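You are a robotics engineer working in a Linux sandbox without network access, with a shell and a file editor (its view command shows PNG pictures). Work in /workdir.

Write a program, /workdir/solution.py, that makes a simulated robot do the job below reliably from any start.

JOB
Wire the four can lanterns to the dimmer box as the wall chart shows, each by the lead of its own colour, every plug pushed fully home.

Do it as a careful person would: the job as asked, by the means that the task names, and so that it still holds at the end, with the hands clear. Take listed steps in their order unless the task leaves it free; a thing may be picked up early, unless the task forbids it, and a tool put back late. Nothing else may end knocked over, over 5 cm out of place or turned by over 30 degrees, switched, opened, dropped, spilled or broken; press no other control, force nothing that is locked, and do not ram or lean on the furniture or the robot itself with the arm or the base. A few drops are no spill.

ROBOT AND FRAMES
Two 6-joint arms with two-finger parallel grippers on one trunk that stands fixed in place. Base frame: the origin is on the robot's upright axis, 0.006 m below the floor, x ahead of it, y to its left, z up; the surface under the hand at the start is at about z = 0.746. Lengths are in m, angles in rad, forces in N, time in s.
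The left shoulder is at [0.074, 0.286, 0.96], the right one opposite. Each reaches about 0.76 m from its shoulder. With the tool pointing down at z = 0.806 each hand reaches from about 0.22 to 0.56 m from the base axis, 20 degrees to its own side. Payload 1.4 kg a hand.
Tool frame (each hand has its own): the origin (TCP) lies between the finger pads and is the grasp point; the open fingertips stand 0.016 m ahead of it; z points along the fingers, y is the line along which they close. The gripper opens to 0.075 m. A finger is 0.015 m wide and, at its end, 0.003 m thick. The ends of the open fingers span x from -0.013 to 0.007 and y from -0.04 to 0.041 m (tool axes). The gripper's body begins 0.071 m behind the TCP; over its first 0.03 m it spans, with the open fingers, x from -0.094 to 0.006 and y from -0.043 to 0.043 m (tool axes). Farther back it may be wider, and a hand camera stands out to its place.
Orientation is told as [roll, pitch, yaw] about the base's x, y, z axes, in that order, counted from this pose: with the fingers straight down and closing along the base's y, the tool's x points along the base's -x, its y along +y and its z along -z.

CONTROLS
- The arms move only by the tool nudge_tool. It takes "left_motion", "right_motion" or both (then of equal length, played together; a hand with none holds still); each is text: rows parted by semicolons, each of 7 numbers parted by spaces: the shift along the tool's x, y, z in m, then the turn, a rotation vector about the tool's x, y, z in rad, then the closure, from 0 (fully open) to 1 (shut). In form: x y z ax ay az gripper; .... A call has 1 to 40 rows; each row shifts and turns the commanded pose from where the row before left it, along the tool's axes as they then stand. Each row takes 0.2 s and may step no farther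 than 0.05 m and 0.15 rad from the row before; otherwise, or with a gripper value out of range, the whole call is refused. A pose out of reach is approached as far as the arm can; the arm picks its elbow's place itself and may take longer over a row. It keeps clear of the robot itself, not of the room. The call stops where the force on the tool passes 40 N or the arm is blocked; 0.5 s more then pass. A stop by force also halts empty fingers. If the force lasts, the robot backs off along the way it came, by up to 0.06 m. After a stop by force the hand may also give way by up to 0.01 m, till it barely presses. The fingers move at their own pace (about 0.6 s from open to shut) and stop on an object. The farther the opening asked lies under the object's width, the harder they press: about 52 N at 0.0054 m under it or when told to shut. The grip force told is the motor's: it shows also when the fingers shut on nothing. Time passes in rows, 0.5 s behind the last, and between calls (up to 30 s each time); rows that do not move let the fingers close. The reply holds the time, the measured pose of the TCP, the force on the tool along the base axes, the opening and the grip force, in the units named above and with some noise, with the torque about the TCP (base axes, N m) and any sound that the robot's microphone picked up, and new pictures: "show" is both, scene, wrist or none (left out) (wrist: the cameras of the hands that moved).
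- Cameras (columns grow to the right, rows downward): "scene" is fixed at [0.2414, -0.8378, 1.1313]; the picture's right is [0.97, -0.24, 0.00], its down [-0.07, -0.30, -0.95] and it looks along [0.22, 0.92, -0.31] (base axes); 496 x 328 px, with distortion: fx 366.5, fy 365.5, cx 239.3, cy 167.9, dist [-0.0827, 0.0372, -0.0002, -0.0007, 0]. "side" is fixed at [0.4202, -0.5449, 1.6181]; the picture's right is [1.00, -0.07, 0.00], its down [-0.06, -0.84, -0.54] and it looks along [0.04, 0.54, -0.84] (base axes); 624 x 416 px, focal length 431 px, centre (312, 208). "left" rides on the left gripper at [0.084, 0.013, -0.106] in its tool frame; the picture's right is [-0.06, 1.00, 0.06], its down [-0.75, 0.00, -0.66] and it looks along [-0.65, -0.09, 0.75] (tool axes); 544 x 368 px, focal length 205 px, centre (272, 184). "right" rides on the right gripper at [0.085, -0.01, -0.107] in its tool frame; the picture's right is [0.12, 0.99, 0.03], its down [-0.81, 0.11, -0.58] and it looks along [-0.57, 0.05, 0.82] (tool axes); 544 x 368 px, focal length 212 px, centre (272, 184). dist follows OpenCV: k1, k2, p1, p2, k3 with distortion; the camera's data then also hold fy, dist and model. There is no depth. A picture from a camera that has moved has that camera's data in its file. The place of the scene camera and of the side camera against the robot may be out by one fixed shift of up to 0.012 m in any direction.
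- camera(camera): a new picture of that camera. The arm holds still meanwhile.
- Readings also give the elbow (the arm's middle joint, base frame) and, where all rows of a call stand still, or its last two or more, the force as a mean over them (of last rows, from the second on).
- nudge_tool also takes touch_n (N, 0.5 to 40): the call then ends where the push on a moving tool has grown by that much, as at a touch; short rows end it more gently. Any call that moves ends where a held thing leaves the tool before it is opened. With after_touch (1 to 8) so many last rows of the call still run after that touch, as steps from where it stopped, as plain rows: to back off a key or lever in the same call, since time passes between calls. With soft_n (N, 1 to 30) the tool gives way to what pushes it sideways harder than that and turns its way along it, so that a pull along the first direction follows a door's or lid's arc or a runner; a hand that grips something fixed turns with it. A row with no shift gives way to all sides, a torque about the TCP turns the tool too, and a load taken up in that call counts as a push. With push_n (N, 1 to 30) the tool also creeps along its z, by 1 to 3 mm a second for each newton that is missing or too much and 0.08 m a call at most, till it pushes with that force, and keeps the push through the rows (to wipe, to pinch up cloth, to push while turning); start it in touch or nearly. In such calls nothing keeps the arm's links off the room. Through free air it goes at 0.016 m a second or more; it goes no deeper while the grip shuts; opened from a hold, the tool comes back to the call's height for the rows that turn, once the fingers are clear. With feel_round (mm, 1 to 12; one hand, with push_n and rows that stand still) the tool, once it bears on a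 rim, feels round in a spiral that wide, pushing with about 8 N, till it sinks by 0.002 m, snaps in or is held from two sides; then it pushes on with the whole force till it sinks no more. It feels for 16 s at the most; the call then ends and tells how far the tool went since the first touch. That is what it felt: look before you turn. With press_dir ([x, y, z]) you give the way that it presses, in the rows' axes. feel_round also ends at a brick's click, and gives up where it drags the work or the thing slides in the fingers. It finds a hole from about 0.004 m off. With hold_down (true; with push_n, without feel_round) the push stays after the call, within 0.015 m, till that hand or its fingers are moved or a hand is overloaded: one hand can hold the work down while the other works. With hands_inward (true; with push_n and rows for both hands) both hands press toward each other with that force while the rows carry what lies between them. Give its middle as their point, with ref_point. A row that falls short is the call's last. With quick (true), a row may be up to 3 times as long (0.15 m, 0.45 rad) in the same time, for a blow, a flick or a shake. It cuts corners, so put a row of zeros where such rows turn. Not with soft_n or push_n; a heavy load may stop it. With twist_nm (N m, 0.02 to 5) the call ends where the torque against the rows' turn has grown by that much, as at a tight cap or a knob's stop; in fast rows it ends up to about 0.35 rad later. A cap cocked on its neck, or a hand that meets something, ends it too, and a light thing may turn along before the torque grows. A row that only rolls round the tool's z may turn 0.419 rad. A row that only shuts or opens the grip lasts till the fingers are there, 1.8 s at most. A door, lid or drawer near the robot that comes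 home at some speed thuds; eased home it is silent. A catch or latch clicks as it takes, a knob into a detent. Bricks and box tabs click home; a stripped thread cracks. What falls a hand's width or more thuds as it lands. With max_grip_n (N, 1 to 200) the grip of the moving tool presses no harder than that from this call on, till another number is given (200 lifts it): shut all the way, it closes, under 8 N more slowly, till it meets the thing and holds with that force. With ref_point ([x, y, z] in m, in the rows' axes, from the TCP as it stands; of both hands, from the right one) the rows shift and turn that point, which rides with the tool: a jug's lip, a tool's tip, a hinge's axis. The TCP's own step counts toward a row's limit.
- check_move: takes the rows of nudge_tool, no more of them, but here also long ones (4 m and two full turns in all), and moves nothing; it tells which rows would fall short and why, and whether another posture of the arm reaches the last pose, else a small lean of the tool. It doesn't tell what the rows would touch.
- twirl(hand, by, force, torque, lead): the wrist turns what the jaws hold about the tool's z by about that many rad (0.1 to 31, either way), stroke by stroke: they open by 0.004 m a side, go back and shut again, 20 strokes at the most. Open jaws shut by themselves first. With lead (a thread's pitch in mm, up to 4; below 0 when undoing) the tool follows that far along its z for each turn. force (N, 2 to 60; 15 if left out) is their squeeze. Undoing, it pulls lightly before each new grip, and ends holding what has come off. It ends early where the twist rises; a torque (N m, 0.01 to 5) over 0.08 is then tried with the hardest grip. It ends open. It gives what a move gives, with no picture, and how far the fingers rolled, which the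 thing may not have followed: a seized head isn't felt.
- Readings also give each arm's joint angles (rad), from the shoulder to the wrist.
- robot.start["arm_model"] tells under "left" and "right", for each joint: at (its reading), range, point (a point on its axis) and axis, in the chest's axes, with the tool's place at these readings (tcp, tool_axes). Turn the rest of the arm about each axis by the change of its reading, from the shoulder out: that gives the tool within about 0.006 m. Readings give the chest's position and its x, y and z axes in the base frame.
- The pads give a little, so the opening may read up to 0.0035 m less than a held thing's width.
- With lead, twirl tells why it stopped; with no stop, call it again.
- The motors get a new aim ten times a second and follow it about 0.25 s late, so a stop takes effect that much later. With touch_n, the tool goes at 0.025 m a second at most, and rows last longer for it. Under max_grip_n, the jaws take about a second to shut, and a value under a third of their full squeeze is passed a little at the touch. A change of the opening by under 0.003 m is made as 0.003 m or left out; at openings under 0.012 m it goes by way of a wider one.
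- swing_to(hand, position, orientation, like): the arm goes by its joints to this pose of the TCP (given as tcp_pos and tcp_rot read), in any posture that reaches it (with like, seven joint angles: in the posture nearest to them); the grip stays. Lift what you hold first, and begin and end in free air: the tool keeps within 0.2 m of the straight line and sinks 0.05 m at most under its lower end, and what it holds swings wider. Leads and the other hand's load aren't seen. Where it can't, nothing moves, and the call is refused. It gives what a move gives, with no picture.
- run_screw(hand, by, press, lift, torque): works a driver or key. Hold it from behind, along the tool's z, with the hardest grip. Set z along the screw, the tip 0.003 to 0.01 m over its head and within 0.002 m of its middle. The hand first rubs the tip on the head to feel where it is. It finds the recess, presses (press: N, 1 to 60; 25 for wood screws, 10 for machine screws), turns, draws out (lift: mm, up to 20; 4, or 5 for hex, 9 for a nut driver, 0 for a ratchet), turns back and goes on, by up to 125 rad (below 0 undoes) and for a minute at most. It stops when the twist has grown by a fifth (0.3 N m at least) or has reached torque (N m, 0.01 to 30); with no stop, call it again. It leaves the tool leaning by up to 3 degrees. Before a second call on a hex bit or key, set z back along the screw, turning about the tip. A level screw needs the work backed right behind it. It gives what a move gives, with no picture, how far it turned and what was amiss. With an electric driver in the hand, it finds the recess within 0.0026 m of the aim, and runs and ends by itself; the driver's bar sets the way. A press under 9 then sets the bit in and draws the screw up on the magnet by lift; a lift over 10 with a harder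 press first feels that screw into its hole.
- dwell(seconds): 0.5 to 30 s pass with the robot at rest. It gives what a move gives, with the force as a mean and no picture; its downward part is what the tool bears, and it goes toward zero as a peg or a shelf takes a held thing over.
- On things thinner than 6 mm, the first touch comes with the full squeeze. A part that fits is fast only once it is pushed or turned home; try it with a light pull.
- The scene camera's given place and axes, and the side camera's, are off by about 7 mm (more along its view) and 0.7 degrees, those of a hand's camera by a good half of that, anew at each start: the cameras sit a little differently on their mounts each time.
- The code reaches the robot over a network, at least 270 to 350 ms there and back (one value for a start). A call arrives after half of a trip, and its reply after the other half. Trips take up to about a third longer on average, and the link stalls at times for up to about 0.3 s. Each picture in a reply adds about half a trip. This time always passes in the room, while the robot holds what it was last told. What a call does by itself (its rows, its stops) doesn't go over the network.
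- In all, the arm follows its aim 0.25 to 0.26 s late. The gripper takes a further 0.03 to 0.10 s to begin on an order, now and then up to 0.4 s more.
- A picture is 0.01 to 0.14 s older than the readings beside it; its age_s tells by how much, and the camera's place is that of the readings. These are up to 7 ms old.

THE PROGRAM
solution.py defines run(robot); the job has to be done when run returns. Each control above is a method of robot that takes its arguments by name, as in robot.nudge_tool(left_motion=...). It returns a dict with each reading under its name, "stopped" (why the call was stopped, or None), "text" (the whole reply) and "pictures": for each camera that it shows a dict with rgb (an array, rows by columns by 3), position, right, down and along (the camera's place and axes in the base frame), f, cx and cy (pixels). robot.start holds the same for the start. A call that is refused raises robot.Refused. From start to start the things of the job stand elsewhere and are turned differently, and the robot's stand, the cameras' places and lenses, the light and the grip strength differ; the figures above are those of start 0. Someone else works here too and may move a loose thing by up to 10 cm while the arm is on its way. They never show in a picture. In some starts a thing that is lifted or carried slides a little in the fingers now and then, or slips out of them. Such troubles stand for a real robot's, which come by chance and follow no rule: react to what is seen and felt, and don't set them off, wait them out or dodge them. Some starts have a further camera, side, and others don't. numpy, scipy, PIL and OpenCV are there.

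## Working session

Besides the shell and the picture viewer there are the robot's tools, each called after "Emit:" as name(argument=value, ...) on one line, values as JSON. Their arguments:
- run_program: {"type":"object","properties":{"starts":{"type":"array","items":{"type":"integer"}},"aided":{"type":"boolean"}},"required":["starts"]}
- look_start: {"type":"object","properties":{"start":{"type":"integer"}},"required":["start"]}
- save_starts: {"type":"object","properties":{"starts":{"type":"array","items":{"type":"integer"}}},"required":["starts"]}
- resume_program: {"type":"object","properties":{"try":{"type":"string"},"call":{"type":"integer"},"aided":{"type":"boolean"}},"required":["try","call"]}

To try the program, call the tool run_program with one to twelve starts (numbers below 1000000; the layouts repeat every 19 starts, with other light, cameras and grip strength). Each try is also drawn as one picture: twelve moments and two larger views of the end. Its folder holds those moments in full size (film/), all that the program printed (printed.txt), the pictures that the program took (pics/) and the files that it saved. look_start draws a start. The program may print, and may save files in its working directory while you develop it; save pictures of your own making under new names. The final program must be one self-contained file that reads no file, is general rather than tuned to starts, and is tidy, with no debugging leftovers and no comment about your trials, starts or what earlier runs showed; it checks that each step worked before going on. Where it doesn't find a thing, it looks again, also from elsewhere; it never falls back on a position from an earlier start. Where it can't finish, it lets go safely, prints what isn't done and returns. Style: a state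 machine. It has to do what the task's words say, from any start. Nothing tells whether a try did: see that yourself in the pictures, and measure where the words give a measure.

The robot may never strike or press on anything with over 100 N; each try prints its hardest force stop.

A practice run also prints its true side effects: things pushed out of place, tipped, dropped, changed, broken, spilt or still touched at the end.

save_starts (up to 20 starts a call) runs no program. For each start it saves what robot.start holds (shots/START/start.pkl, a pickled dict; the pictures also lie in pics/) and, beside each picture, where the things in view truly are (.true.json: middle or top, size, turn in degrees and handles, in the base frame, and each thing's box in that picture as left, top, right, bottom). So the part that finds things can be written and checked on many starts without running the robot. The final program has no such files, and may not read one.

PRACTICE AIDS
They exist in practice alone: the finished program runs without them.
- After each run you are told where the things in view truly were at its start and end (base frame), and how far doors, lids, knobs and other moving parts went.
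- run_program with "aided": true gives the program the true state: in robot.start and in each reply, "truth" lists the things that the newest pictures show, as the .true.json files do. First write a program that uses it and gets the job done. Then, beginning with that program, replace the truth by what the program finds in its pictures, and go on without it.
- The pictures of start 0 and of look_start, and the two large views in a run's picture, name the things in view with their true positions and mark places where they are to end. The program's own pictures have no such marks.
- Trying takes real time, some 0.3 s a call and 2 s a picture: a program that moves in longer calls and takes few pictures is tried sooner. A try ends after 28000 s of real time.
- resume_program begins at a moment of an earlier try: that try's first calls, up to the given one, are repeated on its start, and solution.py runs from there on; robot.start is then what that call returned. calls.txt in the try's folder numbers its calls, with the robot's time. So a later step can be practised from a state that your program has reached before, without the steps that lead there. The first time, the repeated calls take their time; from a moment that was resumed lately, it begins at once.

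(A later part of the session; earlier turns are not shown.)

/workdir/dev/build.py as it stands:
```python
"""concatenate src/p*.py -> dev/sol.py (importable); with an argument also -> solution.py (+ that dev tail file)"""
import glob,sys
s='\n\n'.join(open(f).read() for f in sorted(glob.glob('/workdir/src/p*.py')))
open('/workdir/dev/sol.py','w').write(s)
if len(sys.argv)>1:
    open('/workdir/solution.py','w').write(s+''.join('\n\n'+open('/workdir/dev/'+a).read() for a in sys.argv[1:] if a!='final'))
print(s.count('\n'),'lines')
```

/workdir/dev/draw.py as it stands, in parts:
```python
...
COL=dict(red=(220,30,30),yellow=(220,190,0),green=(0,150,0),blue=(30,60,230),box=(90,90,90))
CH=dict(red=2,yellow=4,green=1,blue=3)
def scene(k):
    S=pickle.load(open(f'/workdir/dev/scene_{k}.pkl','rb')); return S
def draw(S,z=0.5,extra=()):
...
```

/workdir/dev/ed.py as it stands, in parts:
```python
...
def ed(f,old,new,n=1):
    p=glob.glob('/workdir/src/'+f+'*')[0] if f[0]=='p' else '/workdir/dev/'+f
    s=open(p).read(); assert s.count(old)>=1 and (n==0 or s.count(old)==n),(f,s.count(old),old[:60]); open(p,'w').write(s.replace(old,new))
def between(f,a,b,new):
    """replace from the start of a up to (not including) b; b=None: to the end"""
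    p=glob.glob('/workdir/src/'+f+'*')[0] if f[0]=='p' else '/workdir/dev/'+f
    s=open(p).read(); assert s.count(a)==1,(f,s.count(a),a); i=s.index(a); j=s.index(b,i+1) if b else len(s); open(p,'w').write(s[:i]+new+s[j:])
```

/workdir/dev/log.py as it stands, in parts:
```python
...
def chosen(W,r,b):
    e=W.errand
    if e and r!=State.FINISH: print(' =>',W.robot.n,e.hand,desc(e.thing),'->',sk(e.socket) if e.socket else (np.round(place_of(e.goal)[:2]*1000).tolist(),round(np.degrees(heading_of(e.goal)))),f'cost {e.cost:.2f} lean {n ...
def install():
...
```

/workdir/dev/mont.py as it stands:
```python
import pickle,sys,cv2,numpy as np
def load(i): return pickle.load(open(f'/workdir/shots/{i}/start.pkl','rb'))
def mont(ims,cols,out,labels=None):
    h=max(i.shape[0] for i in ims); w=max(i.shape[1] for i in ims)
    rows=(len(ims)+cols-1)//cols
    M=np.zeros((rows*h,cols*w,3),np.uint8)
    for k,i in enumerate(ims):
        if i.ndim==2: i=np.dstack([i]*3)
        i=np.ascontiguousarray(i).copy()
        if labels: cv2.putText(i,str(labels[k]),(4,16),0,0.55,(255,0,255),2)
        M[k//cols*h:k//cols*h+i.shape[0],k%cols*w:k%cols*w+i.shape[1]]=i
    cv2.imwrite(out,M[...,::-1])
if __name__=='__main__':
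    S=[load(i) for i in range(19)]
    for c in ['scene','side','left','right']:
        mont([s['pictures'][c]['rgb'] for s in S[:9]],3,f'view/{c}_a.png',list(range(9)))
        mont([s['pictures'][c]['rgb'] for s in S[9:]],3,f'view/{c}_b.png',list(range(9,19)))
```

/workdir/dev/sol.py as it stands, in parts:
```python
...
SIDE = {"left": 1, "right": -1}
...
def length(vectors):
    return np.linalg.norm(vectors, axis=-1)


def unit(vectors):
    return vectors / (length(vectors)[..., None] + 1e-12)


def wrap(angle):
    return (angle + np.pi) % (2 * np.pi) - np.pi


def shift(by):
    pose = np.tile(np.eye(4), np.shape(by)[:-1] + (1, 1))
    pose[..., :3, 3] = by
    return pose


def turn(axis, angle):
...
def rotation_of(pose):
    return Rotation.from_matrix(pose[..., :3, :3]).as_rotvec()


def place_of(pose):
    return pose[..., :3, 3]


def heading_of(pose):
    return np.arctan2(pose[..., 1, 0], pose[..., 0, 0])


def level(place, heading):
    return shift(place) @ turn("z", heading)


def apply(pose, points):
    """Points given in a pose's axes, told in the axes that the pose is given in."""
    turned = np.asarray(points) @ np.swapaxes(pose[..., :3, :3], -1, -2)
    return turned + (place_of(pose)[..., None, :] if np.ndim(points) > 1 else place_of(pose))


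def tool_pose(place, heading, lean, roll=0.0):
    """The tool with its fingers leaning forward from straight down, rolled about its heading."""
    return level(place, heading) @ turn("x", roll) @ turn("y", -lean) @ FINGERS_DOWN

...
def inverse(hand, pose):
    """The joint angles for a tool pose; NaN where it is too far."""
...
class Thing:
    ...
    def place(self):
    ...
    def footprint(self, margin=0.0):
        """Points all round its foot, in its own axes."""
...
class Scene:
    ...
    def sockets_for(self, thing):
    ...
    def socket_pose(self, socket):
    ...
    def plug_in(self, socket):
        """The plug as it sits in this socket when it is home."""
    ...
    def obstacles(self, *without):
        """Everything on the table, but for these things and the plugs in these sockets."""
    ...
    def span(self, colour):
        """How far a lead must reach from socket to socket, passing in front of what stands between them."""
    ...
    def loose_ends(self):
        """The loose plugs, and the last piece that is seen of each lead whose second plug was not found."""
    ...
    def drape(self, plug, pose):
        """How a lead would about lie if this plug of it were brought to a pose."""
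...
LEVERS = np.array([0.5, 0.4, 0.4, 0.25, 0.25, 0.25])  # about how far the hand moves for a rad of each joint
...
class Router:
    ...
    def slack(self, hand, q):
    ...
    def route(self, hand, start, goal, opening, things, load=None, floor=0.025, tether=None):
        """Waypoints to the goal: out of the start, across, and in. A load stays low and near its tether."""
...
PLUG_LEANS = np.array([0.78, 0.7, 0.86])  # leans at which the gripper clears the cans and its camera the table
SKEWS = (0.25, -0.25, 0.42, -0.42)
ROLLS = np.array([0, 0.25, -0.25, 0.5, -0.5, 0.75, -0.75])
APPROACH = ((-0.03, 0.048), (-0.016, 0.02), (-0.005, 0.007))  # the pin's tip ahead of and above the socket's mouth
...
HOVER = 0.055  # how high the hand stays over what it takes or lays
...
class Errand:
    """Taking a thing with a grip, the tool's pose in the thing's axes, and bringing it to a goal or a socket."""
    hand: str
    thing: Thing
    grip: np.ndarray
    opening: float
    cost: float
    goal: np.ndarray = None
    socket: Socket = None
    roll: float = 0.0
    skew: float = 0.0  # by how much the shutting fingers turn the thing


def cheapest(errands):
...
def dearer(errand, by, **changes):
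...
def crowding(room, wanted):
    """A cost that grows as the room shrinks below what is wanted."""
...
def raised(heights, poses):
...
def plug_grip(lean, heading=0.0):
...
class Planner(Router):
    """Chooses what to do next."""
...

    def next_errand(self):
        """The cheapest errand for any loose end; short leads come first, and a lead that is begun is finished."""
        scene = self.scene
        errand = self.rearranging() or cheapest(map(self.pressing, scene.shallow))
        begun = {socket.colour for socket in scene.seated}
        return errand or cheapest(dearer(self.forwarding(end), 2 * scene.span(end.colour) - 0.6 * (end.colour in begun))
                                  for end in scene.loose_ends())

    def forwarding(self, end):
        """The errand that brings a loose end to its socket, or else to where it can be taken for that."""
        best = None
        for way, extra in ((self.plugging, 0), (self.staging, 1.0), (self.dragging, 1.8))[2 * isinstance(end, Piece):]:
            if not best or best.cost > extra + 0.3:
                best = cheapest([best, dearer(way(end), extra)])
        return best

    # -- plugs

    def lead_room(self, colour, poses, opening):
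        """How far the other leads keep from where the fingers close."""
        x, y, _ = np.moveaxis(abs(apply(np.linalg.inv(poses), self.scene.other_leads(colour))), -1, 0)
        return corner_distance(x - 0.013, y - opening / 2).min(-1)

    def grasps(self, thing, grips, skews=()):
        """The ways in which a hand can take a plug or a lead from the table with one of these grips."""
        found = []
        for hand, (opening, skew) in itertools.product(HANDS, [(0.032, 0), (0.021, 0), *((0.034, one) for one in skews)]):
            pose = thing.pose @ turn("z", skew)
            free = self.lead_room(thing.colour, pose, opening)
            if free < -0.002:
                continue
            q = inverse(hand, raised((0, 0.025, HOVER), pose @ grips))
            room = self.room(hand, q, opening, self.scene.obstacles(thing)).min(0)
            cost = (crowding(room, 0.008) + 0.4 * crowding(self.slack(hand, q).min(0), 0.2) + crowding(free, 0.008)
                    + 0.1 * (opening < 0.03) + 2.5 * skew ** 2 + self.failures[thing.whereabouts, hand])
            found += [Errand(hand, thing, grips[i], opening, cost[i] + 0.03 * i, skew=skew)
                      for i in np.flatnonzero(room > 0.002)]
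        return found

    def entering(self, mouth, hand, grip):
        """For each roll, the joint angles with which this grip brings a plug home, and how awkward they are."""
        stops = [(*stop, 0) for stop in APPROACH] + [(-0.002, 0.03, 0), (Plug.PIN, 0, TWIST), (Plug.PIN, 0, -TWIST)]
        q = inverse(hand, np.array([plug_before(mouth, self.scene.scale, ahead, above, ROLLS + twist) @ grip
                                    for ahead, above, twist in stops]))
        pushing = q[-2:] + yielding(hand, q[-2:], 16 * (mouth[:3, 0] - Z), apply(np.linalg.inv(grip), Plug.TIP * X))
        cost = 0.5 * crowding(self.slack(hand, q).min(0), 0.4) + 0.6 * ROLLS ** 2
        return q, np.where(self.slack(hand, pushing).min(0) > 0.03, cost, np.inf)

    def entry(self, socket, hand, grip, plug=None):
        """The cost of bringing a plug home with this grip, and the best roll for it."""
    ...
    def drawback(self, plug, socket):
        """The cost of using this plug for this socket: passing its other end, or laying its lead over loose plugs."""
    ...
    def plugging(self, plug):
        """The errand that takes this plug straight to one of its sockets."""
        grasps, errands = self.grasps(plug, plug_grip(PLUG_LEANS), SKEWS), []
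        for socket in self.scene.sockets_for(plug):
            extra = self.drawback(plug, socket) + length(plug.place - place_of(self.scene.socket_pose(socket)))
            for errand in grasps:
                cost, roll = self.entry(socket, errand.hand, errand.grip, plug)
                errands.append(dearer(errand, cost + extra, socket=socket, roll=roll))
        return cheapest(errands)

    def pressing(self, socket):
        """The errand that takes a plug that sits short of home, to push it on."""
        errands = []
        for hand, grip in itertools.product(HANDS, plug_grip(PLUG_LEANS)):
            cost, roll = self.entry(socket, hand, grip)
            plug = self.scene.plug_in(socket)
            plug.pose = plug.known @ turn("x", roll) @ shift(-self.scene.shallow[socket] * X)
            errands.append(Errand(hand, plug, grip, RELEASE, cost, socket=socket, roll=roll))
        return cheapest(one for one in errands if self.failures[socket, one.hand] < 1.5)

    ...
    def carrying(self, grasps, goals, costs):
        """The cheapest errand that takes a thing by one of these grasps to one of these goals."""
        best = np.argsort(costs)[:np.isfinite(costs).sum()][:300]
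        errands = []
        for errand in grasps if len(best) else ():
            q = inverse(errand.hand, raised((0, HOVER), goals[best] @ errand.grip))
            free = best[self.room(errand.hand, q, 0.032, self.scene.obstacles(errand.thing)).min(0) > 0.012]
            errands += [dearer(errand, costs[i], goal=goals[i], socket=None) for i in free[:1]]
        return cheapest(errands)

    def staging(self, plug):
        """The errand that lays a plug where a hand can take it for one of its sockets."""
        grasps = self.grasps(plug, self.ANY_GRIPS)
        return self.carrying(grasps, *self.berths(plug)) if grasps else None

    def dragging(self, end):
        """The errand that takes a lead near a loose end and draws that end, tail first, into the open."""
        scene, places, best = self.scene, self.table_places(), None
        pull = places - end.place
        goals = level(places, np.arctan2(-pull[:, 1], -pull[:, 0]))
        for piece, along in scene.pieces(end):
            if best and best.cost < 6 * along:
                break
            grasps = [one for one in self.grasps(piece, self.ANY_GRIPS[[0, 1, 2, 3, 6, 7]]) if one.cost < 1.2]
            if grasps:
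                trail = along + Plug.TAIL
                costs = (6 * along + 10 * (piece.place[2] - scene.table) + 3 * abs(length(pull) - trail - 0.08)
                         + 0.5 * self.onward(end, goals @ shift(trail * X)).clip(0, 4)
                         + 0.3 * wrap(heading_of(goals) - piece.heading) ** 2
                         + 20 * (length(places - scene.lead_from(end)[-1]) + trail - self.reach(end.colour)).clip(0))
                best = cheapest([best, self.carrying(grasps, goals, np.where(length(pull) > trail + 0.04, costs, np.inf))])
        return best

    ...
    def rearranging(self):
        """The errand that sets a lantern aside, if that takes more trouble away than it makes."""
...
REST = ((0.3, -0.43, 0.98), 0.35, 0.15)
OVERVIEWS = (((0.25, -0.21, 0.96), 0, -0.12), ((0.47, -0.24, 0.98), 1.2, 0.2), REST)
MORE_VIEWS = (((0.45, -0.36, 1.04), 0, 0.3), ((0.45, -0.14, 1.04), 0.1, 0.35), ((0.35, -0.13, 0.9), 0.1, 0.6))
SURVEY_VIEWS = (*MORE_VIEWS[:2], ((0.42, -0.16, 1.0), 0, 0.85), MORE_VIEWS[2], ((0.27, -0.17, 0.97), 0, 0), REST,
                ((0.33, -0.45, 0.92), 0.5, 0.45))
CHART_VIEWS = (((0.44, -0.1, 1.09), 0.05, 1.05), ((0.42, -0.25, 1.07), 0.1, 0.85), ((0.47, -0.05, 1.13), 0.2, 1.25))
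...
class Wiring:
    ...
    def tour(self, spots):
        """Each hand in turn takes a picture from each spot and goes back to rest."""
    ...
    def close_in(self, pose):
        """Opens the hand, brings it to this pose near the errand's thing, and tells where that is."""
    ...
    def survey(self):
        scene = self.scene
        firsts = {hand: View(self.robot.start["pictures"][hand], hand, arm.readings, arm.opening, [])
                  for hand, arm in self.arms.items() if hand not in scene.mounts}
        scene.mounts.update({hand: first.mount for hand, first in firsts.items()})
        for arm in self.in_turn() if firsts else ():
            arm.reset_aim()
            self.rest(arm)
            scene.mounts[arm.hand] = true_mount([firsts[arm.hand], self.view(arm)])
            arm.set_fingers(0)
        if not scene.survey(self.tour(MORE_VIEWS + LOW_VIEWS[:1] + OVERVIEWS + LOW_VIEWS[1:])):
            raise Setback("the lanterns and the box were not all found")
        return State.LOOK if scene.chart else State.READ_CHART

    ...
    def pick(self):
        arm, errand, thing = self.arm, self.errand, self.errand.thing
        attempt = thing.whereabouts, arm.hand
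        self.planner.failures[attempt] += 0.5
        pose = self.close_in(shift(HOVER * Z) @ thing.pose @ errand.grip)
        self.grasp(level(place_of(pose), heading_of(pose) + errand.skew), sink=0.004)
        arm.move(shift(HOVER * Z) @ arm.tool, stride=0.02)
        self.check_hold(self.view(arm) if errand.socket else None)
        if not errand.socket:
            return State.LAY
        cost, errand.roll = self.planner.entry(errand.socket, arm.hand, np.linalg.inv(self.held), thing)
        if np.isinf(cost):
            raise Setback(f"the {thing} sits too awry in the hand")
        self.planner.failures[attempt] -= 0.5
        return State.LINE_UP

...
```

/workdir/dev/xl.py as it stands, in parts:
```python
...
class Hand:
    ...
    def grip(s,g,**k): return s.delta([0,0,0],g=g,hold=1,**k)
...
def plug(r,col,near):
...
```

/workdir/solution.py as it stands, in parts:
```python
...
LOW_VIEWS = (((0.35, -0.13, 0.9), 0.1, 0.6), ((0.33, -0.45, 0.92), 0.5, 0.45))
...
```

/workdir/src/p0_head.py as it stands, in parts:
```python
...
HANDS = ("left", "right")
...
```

```bash
cd /workdir/dev; cat ed.py; python3 - <<'E'
from ed import *
ed('p7',"self.tour(MORE_VIEWS + LOW_VIEWS[:1] + OVERVIEWS + LOW_VIEWS[1:])","self.tour(SURVEY_VIEWS)")
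E
cd ..; python3 dev/build.py; cd dev; cat > t_views.py <<'E'
import os; os.environ['OMP_NUM_THREADS']='1'; os.environ['OPENBLAS_NUM_THREADS']='1'
from draw import *
import time,sys
def vp(hand,spot):
    (x,y,z),h,l=spot
    return tool_pose((x,-SIDE[hand]*y,z),-SIDE[hand]*h,l)
def one(k):
    S=scene(k); S.chart=CH; P=Planner(S); o=f'{k:2d} '
    for hand in HANDS:
        for name,spots in (('S',SURVEY_VIEWS),('O',OVERVIEWS),('M',MORE_VIEWS),('C0',CHART_VIEWS[:1]),('C1',CHART_VIEWS[1:2]),('C2',CHART_VIEWS[2:])):
            q=inverse(hand,vp(hand,REST)); L=0; worst=9
            for i,s in enumerate([*spots,REST]):
                g=inverse(hand,vp(hand,s)); sl=P.slack(hand,g)
                worst=min(worst,sl)
                if sl<0.06: o+=f' [{hand[0]}{name}{i} slack {sl:.2f}]'
                try:
                    r=P.route(hand,q,g,0,S.obstacles())
                    l=length(np.diff(np.array([q,*r]),axis=0)*LEVERS).sum(); d=length((g-q)*LEVERS)
                    if l>d+0.06: o+=f' ({hand[0]}{name}{i} +{l-d:.2f})'
                except Setback as e: o+=f' <{hand[0]}{name}{i} NOWAY>'
                q=g
    return o
from multiprocessing import Pool
for o in Pool(2).imap(one,[int(a) for a in sys.argv[1:]] or range(19)): print(o,flush=True)
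E
time python3 t_views.py
```

```text
"""ed(file, old, new): exact single replacement in a source part"""
import glob
def ed(f,old,new,n=1):
    p=glob.glob('/workdir/src/'+f+'*')[0] if f[0]=='p' else '/workdir/dev/'+f
    s=open(p).read(); assert s.count(old)>=1 and (n==0 or s.count(old)==n),(f,s.count(old),old[:60]); open(p,'w').write(s.replace(old,new))
def between(f,a,b,new):
    """replace from the start of a up to (not including) b; b=None: to the end"""
    p=glob.glob('/workdir/src/'+f+'*')[0] if f[0]=='p' else '/workdir/dev/'+f
    s=open(p).read(); assert s.count(a)==1,(f,s.count(a),a); i=s.index(a); j=s.index(b,i+1) if b else len(s); open(p,'w').write(s[:i]+new+s[j:])
1999 lines
 0 
 1 
 2 
 3 
 4 
 5  [rO1 slack 0.06]
 6 
 7 
 8 
 9 
10  [rO1 slack 0.05]
11 
12 
13 
14 
15 
16 
17 
18 
real	1m41.848s
user	3m11.366s
sys	0m6.226s
```

```bash
cd /workdir/dev; cat > t_plan.py <<'E'
import os; os.environ['OMP_NUM_THREADS']='1'; os.environ['OPENBLAS_NUM_THREADS']='1'
from draw import *
import time,sys,traceback
sk=lambda s:s.colour[0]+'LB'[s.on_box]
def one(k):
    S=scene(k); S.chart=CH; P=Planner(S); o=f'{k:2d} '; T=[]; ims=[]
    try:
      for n in range(16):
        if not S.pending: break
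        t=time.time(); e=P.next_errand(); T.append(time.time()-t)
        if not e: o+=' STUCK '+' '.join(map(sk,S.pending)); break
        th=e.thing
        if isinstance(th,Lantern):
            o+=f'[{th.colour[0]} {e.hand[0]} {length(place_of(e.goal)-th.place)*100:.0f}cm {np.degrees(wrap(heading_of(e.goal)-th.heading)):.0f}] '
            ims.append(draw(S,extra=[(apply(e.goal,th.footprint()),COL[th.colour])]))
            th.pose=e.goal
        elif e.socket:
            o+=f'{sk(e.socket)}{e.hand[0]}{e.cost:.1f}'+'s'*(e.skew!=0)+' '
            S.seated[e.socket]=e.roll; S.leads[th.colour]=S.drape(th,S.plug_in(e.socket).pose); S.plugs.remove(th)
        else:
            if isinstance(th,Piece):
                pl=min((p for p in S.plugs if p.colour==th.colour),key=lambda p:length(p.end-th.end)); g=e.goal@shift(length(pl.place-th.place)*X)
                o+=f'<drag {th.colour[0]}{e.hand[0]}{e.cost:.1f}> '
            else: pl,g=th,e.goal; o+=f'({th.colour[0]}{e.hand[0]}{e.cost:.1f} {length(place_of(g)-th.place)*100:.0f}cm) '
            ims.append(draw(S,extra=[(np.linspace(th.place,place_of(e.goal),20),(0,0,0)),(apply(g,np.outer(np.linspace(-.02,.02,20),X)),(255,0,255))]))
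            S.leads[pl.colour]=S.drape(pl,g); pl.pose=g
    except Exception: o+=traceback.format_exc()
    return o+f' t {max(T):.0f}/{sum(T):.0f}',ims,k
from multiprocessing import Pool
I=[];N=[]
for o,ims,k in Pool(2).imap(one,[int(a) for a in sys.argv[1:]] or range(19)): print(o,flush=True); I+=ims; N+=[k]*len(ims)
pickle.dump((I,N),open('/tmp/ims.pkl','wb'))
if I: mont([i[20:300] for i in I[:12]],3,'../view/a.png',N[:12])
E
time python3 t_plan.py
```

```text
 0 gBr1.1 rLr0.9 yBr2.0 gLr2.4 rBr2.7 yLr0.4 (bl2.0 10cm) bBl1.2 <drag br2.5> <drag br2.5> <drag br2.5> bLr0.5  t 39/142
 1 [r l 5cm -24] yBl1.0s gBr1.1 yLl1.3 rBl1.2s [y l 8cm 0] bBl1.3s gLr1.6s (rl1.8 17cm) rLl0.4s (br2.0 29cm) bLr0.5s  t 18/55
 2 [g r 0cm -24] bLl1.0 yBl1.5 yLr0.7 rLl0.9 rBl1.3 gLr1.3s (bl3.2 4cm) bBl0.5 <drag gl4.4> <drag gr3.6> <drag gr3.5> <drag gr3.6> <drag gr3.5> <drag gr3.6> <drag gr3.7>  t 27/185
 3 gBl1.1 bBr1.2 yBr1.5s yLr0.3 rLr1.7 bLr1.0s <drag rr2.7> rBl0.7 <drag gl6.7> <drag gl4.4> (gl1.4 23cm) gLr0.7  t 17/64
 4 [y r 5cm -24] yBr1.1 gBr1.1 bBr1.4s (gr1.7 16cm) gLr0.5 rLl1.8s rBl0.6s (br2.0 19cm) bLr0.6s (yl2.6 20cm) yLl0.7s  t 11/86
 5 [y l 5cm 0] [g r 5cm 48] [r l 5cm -24] yBr1.2 rBr1.6 yLr2.1s gBr1.1 (rl1.8 29cm) rLl0.6s gLr1.9 (bl2.1 16cm) bBl1.3 (br2.2 23cm) bLr0.5s  t 29/86
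 6 [g r 10cm -24] [r l 4cm 24] bBr1.1 rLl1.5s yLr1.6 (gr1.8 15cm) gLr0.9 rBr1.2s bLr2.6s gBr0.6 <drag yr2.8> yBr1.0  t 32/174
 7 [r l 4cm -24] yLr1.5 bBr1.6 bLr2.6s rBr3.0 (rr1.4 29cm) rLl0.6 gBl1.1 yBr1.7s [g r 20cm 0] gLl0.3  t 48/200
Still running in the background as job /tmp/bash_jobs.1000/aedab0fe6d40 (pid 7193).
```

View /workdir/view/a.png

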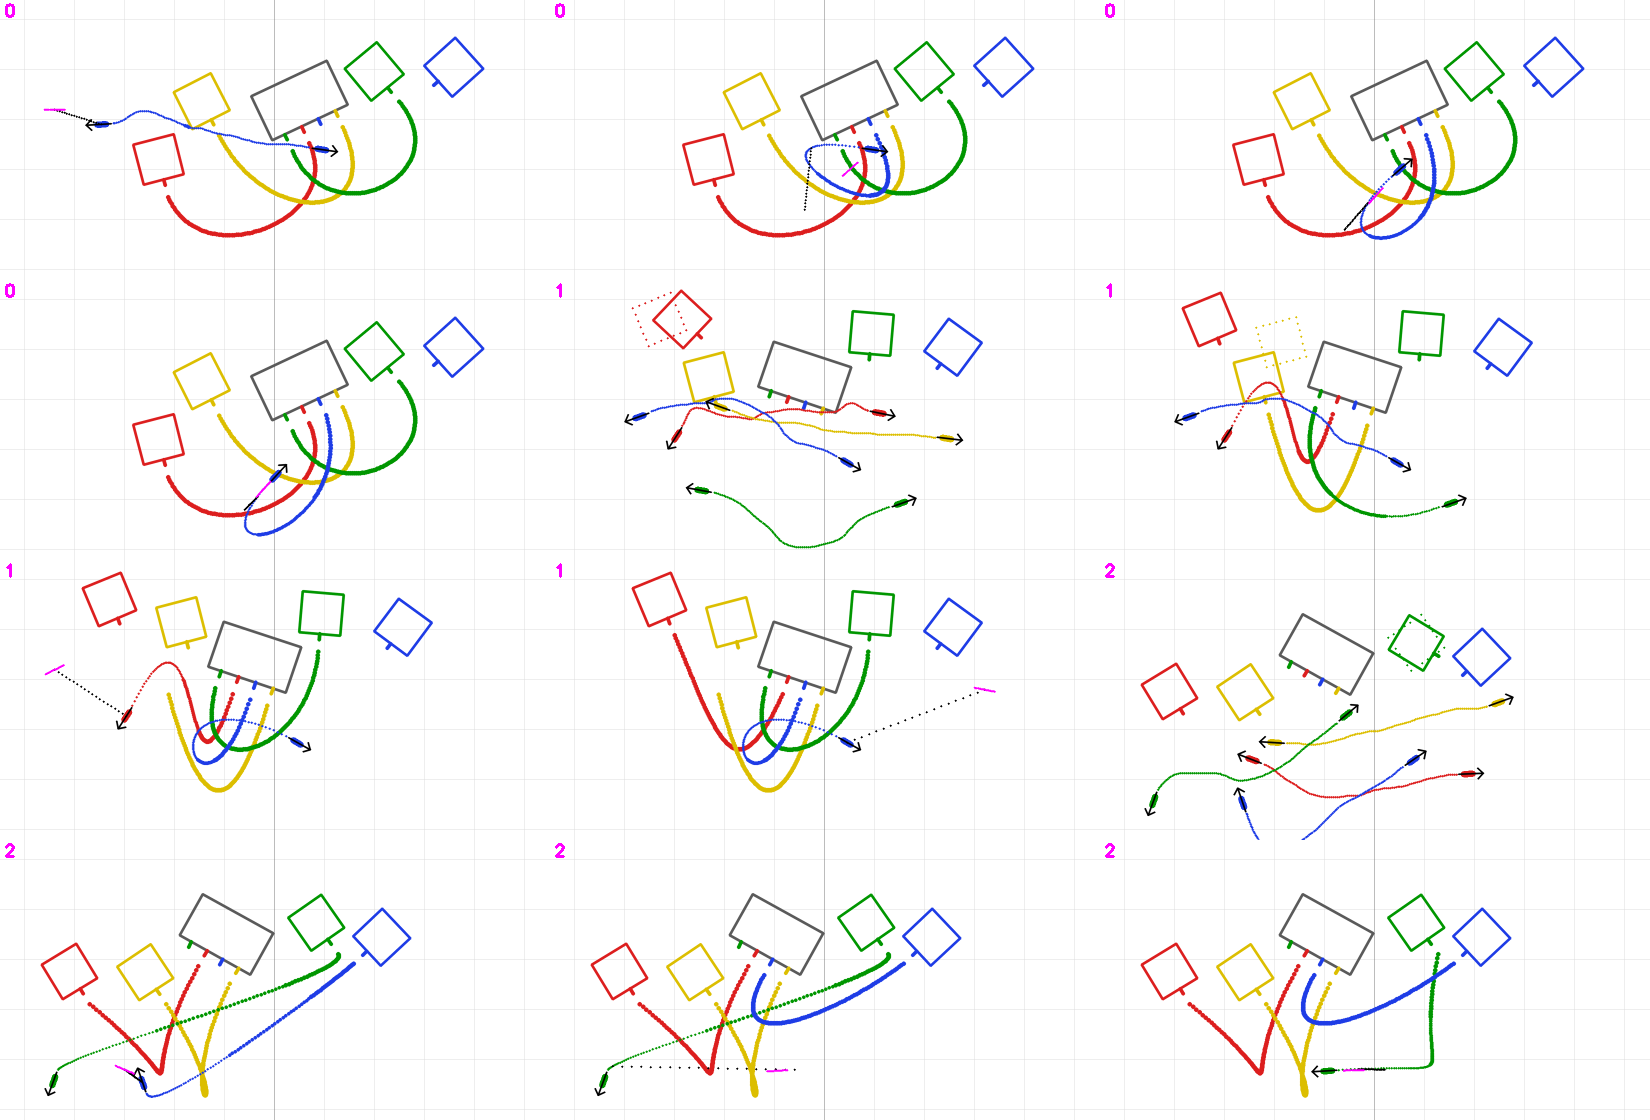

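```bash
cd /workdir/dev; python3 - <<'E'
from ed import *
between('p6','    def next_errand(self):','    # -- plugs','''    def next_errand(self):
        return self.rearranging() or cheapest(map(self.pressing, self.scene.shallow)) or self.forwarding()

    def delay(self, end):
        """How well a loose end can wait: short leads come first, those that are begun, and ends before the box."""
        scene = self.scene
        before_box = crowding(length(end.place - apply(scene.box.pose, -0.1 * X)), 0.25)
        return 2 * scene.span(end.colour) - 0.6 * (len(scene.sockets_for(end)) == 1) - 1.5 * before_box

    def forwarding(self):
        """The cheapest errand that brings a loose end to its socket, or to where it can be taken for that."""
        scene, best = self.scene, None
        for way, ends, extra in ((self.plugging, scene.plugs, 0), (self.staging, scene.plugs, 1.0),
                                 (self.dragging, scene.loose_ends(), 1.8)):
            for end in sorted(ends, key=self.delay):
                if not best or best.cost > self.delay(end) + 1.3 * extra:
                    best = cheapest([best, dearer(way(end), self.delay(end) + extra)])
        return best

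''')
between('p6','    def grasps(self, thing, grips, skews=()):','    def entering(','''    def grasps(self, thing, grips, angles):
        """The ways in which a hand can take a plug or a lead from the table with one of these grips."""
        found = []
        for hand, (opening, swivel, tilt) in itertools.product(HANDS, angles):
            skew = turn("z", swivel) @ turn("x", tilt)
            free = self.lead_room(thing.colour, thing.pose @ turn("z", swivel), opening)
            if free < -0.002:
                continue
            q = inverse(hand, raised((0, 0.025, HOVER), thing.pose @ skew @ grips))
            room = self.room(hand, q, opening, self.scene.obstacles(thing)).min(0)
            cost = (crowding(room, 0.008) + 0.4 * crowding(self.slack(hand, q).min(0), 0.2) + crowding(free, 0.008)
                    + 0.1 * (opening < 0.03) + 2.5 * swivel ** 2 + abs(tilt) + self.failures[thing.whereabouts, hand])
            found += [Errand(hand, thing, grips[i], opening, cost[i] + 0.03 * i, skew=skew)
                      for i in np.flatnonzero(room > 0.002)]
        return sorted(found, key=lambda errand: errand.cost)

''')
ed('p6','SKEWS = (0.25, -0.25, 0.42, -0.42)\n','''# How the fingers may come down on a thing: their opening, and how far they are swivelled and tilted against it.
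SQUARE = [(0.032, 0, 0), (0.021, 0, 0), (0.021, 0, 0.3), (0.021, 0, -0.3)]
ASKEW = [(0.034, swivel, 0) for swivel in (0.25, -0.25, 0.42, -0.42)]
''')
ed('p6','skew: float = 0.0  # by how much the shutting fingers turn the thing','skew: np.ndarray = None  # how the shutting fingers turn the thing')
between('p6','        grasps, errands = self.grasps(plug, plug_grip(PLUG_LEANS), SKEWS), []','    def pressing(','''        grasps = self.grasps(plug, plug_grip(PLUG_LEANS), SQUARE + ASKEW)
        grasps, errands = {(one.hand, one.grip.tobytes()): one for one in grasps[::-1]}.values(), []
        for socket in self.scene.sockets_for(plug):
            extra = self.drawback(plug, socket) + length(plug.place - place_of(self.scene.socket_pose(socket)))
            for errand in grasps:
                cost, roll = self.entry(socket, errand.hand, errand.grip, plug)
                errands.append(dearer(errand, cost + extra, socket=socket, roll=roll))
        return cheapest(errands)

''')
between('p6','        best = np.argsort(costs)[:np.isfinite(costs).sum()][:300]','    def staging(','''        order, best = np.argsort(costs)[:np.isfinite(costs).sum()], None
        for first, errand in itertools.product(range(0, min(len(order), 300), 50), grasps):
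            some = order[first:first + 50]
            if not best or best.cost > errand.cost + costs[some[0]]:
                q = inverse(errand.hand, raised((0, HOVER), goals[some] @ errand.grip))
                free = some[self.room(errand.hand, q, 0.032, self.scene.obstacles(errand.thing)).min(0) > 0.012]
                best = cheapest([best, *(dearer(errand, costs[i], goal=goals[i], socket=None) for i in free[:1])])
        return best

''')
ed('p6','self.grasps(plug, self.ANY_GRIPS)','self.grasps(plug, self.ANY_GRIPS, SQUARE + ASKEW[2:])')
ed('p6','self.grasps(piece, self.ANY_GRIPS[[0, 1, 2, 3, 6, 7]])','self.grasps(piece, self.ANY_GRIPS, SQUARE[:2])')
ed('p7','self.close_in(shift(HOVER * Z) @ thing.pose @ errand.grip)','self.close_in(shift(HOVER * Z) @ thing.pose @ errand.skew @ errand.grip)')
ed('p7','level(place_of(pose), heading_of(pose) + errand.skew)','level(place_of(pose), heading_of(pose)) @ errand.skew')
ed('log.py',"+f' skew {e.skew}'*(e.skew!=0))","+(f' skew {rotation_of(e.skew)}' if e.skew is not None and abs(rotation_of(e.skew)).max()>.01 else ''))")
ed('t_plan.py',"'s'*(e.skew!=0)","'s'*int(abs(rotation_of(e.skew)[2])>.01)+'t'*int(abs(rotation_of(e.skew)[0])>.01)")
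ed('t_plan.py',"            S.seated[e.socket]=e.roll;","""            for ot in S.plugs:
                if ot is not th and ot.colour==th.colour:
                    a=S.plug_in(e.socket).end; d=ot.place-a
                    if length(d)>.38: ot.pose=level((*(a+unit(d)*.38)[:2],ot.place[2]),np.arctan2(d[1],d[0]))
                    S.leads[th.colour]=np.linspace(th.end,ot.end,100); S.leads[th.colour][-9:]=apply(ot.pose,np.outer(np.linspace(-.055,-.023,9),X))
            S.seated[e.socket]=e.roll;""")
E
cd ..; python3 dev/build.py log.py; cd dev; time timeout 570 python3 t_plan.py 0 2 3 7 12 16
```

```text
2006 lines
 0 gBr1.1 rLr0.9 (br1.1 19cm) rBr0.0 bLr0.8 gLr0.6 yBr0.9 yLr0.5 <drag br5.5> <drag br1.8> <drag br1.1> bBr-0.4  t 1/4
 2 [g r 0cm -24] bLl1.0 yLr1.5 rLl1.1 rBl0.4 gLl0.9 bBr1.2 yBl1.3 <drag gr3.5> <drag gr3.3> <drag gr3.5> <drag gr3.6> <drag gr3.6> <drag gr3.6> <drag gr3.7> <drag gr4.2>  t 2/16
 3 gBl1.1 bBr1.2 yBr1.5s yLr0.3 rLr1.7 rBl0.4 bLr0.7s (gr3.6 27cm) gLr0.4  t 1/3
 7 [r l 4cm -24] yLr1.3 bBr1.5 bLr1.6s <drag yr2.9> yBl-0.5 (rl1.9 19cm) rLl0.8 gBl1.1 (rr2.5 12cm) [g r 20cm 0] rBl0.6s gLl0.1  t 9/22
12 [g r 2cm 0] [y l 5cm 0] gBr1.2s yLr1.7 (gr1.8 11cm) gLr0.5 rBr2.4 rLl1.5s (br3.3 26cm) bLr1.2 [y l 3cm -72] (yr2.9 16cm) [g r 7cm -24] yBr1.5s (bl2.7 14cm) bBr0.4  t 5/26
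16 gBl1.0 gLl1.3 rBl1.5s bBl1.7s rLl2.2s yLr1.5s <drag bl3.2> <drag bl2.7> bLr2.1 <drag yl3.7> <drag yl3.1> <drag yl3.1> <drag yl3.0> <drag yl3.2> <drag yl3.4> <drag yl3.5>  t 3/25
real	0m55.961s
user	1m33.856s
sys	0m0.958s
```

Emit:
run_program(starts=[190,192,3,197], aided=true)

```text
start 190: the program ran to its end; ended at 1293 s after 516 calls; force stops 0; side effects: none; picture: runs/035_start190/film.png
truly, at the start (base frame, m): green lead middle [0.277, -0.073, 0.748]; green plug middle [0.262, 0.149, 0.752], turned -49.0 degrees; green plug middle [0.297, -0.294, 0.752], turned -118.0 degrees; red lead middle [0.292, 0.013, 0.75]; red plug middle [0.349, 0.225, 0.752], turned -158.0 degrees; red plug middle [0.368, -0.16, 0.752], turned 8.0 degrees; blue lead middle [0.484, 0.119, 0.748]; blue plug middle [0.502, 0.337, 0.752], turned -23.0 degrees; blue plug middle [0.438, -0.106, 0.752], turned 141.0 degrees; yellow lead middle [0.401, -0.141, 0.748]; yellow plug middle [0.326, 0.062, 0.752], turned -39.0 degrees; yellow plug middle [0.475, -0.346, 0.752], turned -41.0 degrees; red can lantern middle [0.428, 0.224, 0.832], turned -77.0 degrees; dimmer box middle [0.538, -0.063, 0.785], turned -66.0 degrees; yellow can lantern middle [0.543, 0.134, 0.832], turned -65.0 degrees; green can lantern middle [0.592, -0.215, 0.832], turned -52.0 degrees
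truly, at the end (base frame, m): green lead middle [0.407, -0.19, 0.762]; green plug middle [0.458, -0.037, 0.785], turned 9.0 degrees; green plug middle [0.547, -0.25, 0.785], turned 176.0 degrees; red lead middle [0.339, 0.036, 0.762]; red plug middle [0.373, 0.209, 0.785], turned -84.0 degrees; red plug middle [0.473, -0.071, 0.785], turned 176.0 degrees; blue lead middle [0.461, -0.167, 0.762]; blue plug middle [0.487, -0.105, 0.786], turned 141.0 degrees; blue plug middle [0.561, -0.333, 0.785], turned 161.0 degrees; yellow lead middle [0.42, -0.089, 0.765]; yellow plug middle [0.511, 0.081, 0.785], turned -34.0 degrees; yellow plug middle [0.503, -0.14, 0.785], turned 173.0 degrees; red can lantern middle [0.428, 0.223, 0.832], turned -76.0 degrees; blue can lantern middle [0.597, -0.376, 0.832], turned -140.0 degrees; green can lantern middle [0.591, -0.216, 0.832], turned -52.0 degrees; yellow can lantern middle [0.547, 0.124, 0.832], turned -40.0 degrees
seated 8 errands 12 setbacks 2

start 192: the program ran to its end; ended at 1206 s after 507 calls; force stops 0; side effects: none; picture: runs/035_start192/film.png
truly, at the start (base frame, m): green lead middle [0.345, 0.243, 0.751]; green plug middle [0.276, 0.436, 0.754], turned -82.0 degrees; green plug middle [0.44, 0.046, 0.754], turned -68.0 degrees; red lead middle [0.299, 0.03, 0.752]; red plug middle [0.355, 0.238, 0.755], turned -114.0 degrees; red plug middle [0.315, -0.194, 0.754], turned -9.0 degrees; blue lead middle [0.238, 0.105, 0.751]; blue plug middle [0.269, 0.259, 0.754], turned 151.0 degrees; blue plug middle [0.346, -0.085, 0.754], turned -24.0 degrees; yellow lead middle [0.413, -0.034, 0.75]; yellow plug middle [0.387, 0.193, 0.754], turned 66.0 degrees; yellow plug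 middle [0.457, -0.258, 0.754], turned -106.0 degrees; yellow can lantern middle [0.489, 0.249, 0.83], turned -58.0 degrees; dimmer box middle [0.561, 0.084, 0.786], turned -120.0 degrees; red can lantern middle [0.495, 0.399, 0.83], turned -60.0 degrees; green can lantern middle [0.579, -0.096, 0.83], turned -33.0 degrees
truly, at the end (base frame, m): green lead middle [0.384, -0.016, 0.759]; green plug middle [0.252, 0.011, 0.759], turned 29.0 degrees; green plug middle [0.533, -0.131, 0.785], turned 125.0 degrees; red lead middle [0.41, 0.185, 0.775]; red plug middle [0.448, 0.372, 0.785], turned 2.0 degrees; red plug middle [0.353, -0.011, 0.755], turned -126.0 degrees; blue lead middle [0.422, -0.003, 0.765]; blue plug middle [0.5, 0.098, 0.785], turned 57.0 degrees; blue plug middle [0.512, -0.184, 0.785], turned 126.0 degrees; yellow lead middle [0.399, 0.081, 0.761]; yellow plug middle [0.443, 0.22, 0.785], turned 123.0 degrees; yellow plug middle [0.482, 0.067, 0.786], turned 73.0 degrees; red can lantern middle [0.494, 0.399, 0.83], turned -60.0 degrees; yellow can lantern middle [0.489, 0.249, 0.83], turned -58.0 degrees; blue can lantern middle [0.548, -0.225, 0.83], turned -139.0 degrees
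seated 6 errands 11 setbacks 4

start 3: the program ran to its end; ended at 1036 s after 420 calls; force stops 1, the hardest at 40 N; side effects: none; picture: runs/035_start3/film.png
truly, at the start (base frame, m): green lead middle [0.206, -0.007, 0.738]; green plug middle [0.319, 0.179, 0.742], turned -64.0 degrees; green plug middle [0.202, -0.216, 0.742], turned -108.0 degrees; red lead middle [0.326, -0.125, 0.738]; red plug middle [0.318, 0.08, 0.742], turned -58.0 degrees; red plug middle [0.226, -0.309, 0.742], turned -90.0 degrees; blue lead middle [0.357, -0.004, 0.738]; blue plug middle [0.344, 0.222, 0.742], turned -136.0 degrees; blue plug middle [0.335, -0.232, 0.742], turned 4.0 degrees; yellow lead middle [0.36, -0.12, 0.738]; yellow plug middle [0.381, 0.108, 0.742], turned 159.0 degrees; yellow plug middle [0.333, -0.347, 0.742], turned -16.0 degrees; green can lantern middle [0.455, -0.264, 0.816], turned -67.0 degrees; yellow can lantern middle [0.499, 0.02, 0.816], turned -92.0 degrees; blue can lantern middle [0.42, -0.467, 0.816], turned -151.0 degrees; red can lantern middle [0.491, 0.195, 0.816], turned -113.0 degrees
truly, at the end (base frame, m): green lead middle [0.282, -0.09, 0.747]; green plug middle [0.487, -0.08, 0.772], turned 11.0 degrees; green plug middle [0.2, -0.217, 0.742], turned -111.0 degrees; red lead middle [0.318, -0.064, 0.743]; red plug middle [0.315, 0.076, 0.742], turned -88.0 degrees; red plug middle [0.27, -0.003, 0.744], turned 112.0 degrees; blue lead middle [0.418, -0.133, 0.748]; blue plug middle [0.491, -0.15, 0.773], turned 113.0 degrees; blue plug middle [0.278, -0.134, 0.743], turned 71.0 degrees; yellow lead middle [0.374, -0.113, 0.749]; yellow plug middle [0.446, 0.022, 0.773], turned 175.0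 degrees; yellow plug middle [0.494, -0.185, 0.773], turned 94.0 degrees; blue can lantern middle [0.42, -0.467, 0.816], turned -151.0 degrees; green can lantern middle [0.454, -0.264, 0.816], turned -68.0 degrees; red can lantern middle [0.491, 0.195, 0.816], turned -113.0 degrees; dimmer box middle [0.55, -0.129, 0.773], turned -86.0 degrees
seated 4 errands 9 setbacks 4

start 197: the program ran to its end; ended at 1971 s after 779 calls; force stops 0; side effects: none; picture: runs/035_start197/film.png
truly, at the start (base frame, m): green lead middle [0.294, 0.12, 0.739]; green plug middle [0.317, 0.327, 0.742], turned -77.0 degrees; green plug middle [0.277, -0.075, 0.742], turned -62.0 degrees; red lead middle [0.388, -0.156, 0.74]; red plug middle [0.355, 0.068, 0.742], turned -86.0 degrees; red plug middle [0.413, -0.381, 0.742], turned -151.0 degrees; blue lead middle [0.348, 0.001, 0.739]; blue plug middle [0.386, 0.179, 0.742], turned -114.0 degrees; blue plug middle [0.359, -0.208, 0.742], turned -155.0 degrees; yellow lead middle [0.414, -0.076, 0.739]; yellow plug middle [0.435, 0.152, 0.742], turned -104.0 degrees; yellow plug middle [0.395, -0.304, 0.742], turned -117.0 degrees; dimmer box middle [0.532, -0.037, 0.773], turned -104.0 degrees; yellow can lantern middle [0.564, 0.135, 0.817], turned -100.0 degrees; blue can lantern middle [0.546, -0.255, 0.817], turned -53.0 degrees; red can lantern middle [0.585, 0.244, 0.817], turned -20.0 degrees
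truly, at the end (base frame, m): green lead middle [0.381, -0.048, 0.759]; green plug middle [0.489, 0.028, 0.773], turned -1.0 degrees; green plug middle [0.309, -0.125, 0.742], turned 42.0 degrees; red lead middle [0.435, 0.055, 0.764]; red plug middle [0.48, -0.006, 0.774], turned -113.0 degrees; red plug middle [0.519, 0.233, 0.773], turned 137.0 degrees; blue lead middle [0.426, -0.14, 0.769]; blue plug middle [0.472, -0.04, 0.773], turned -74.0 degrees; blue plug middle [0.504, -0.287, 0.773], turned 128.0 degrees; yellow lead middle [0.41, 0.017, 0.751]; yellow plug middle [0.512, 0.145, 0.773], turned 74.0 degrees; yellow plug middle [0.463, -0.075, 0.773], turned -160.0 degrees; blue can lantern middle [0.546, -0.255, 0.817], turned -52.0 degrees; red can lantern middle [0.556, 0.272, 0.817], turned -43.0 degrees; yellow can lantern middle [0.565, 0.135, 0.817], turned -101.0 degrees
seated 7 errands 22 setbacks 2
```

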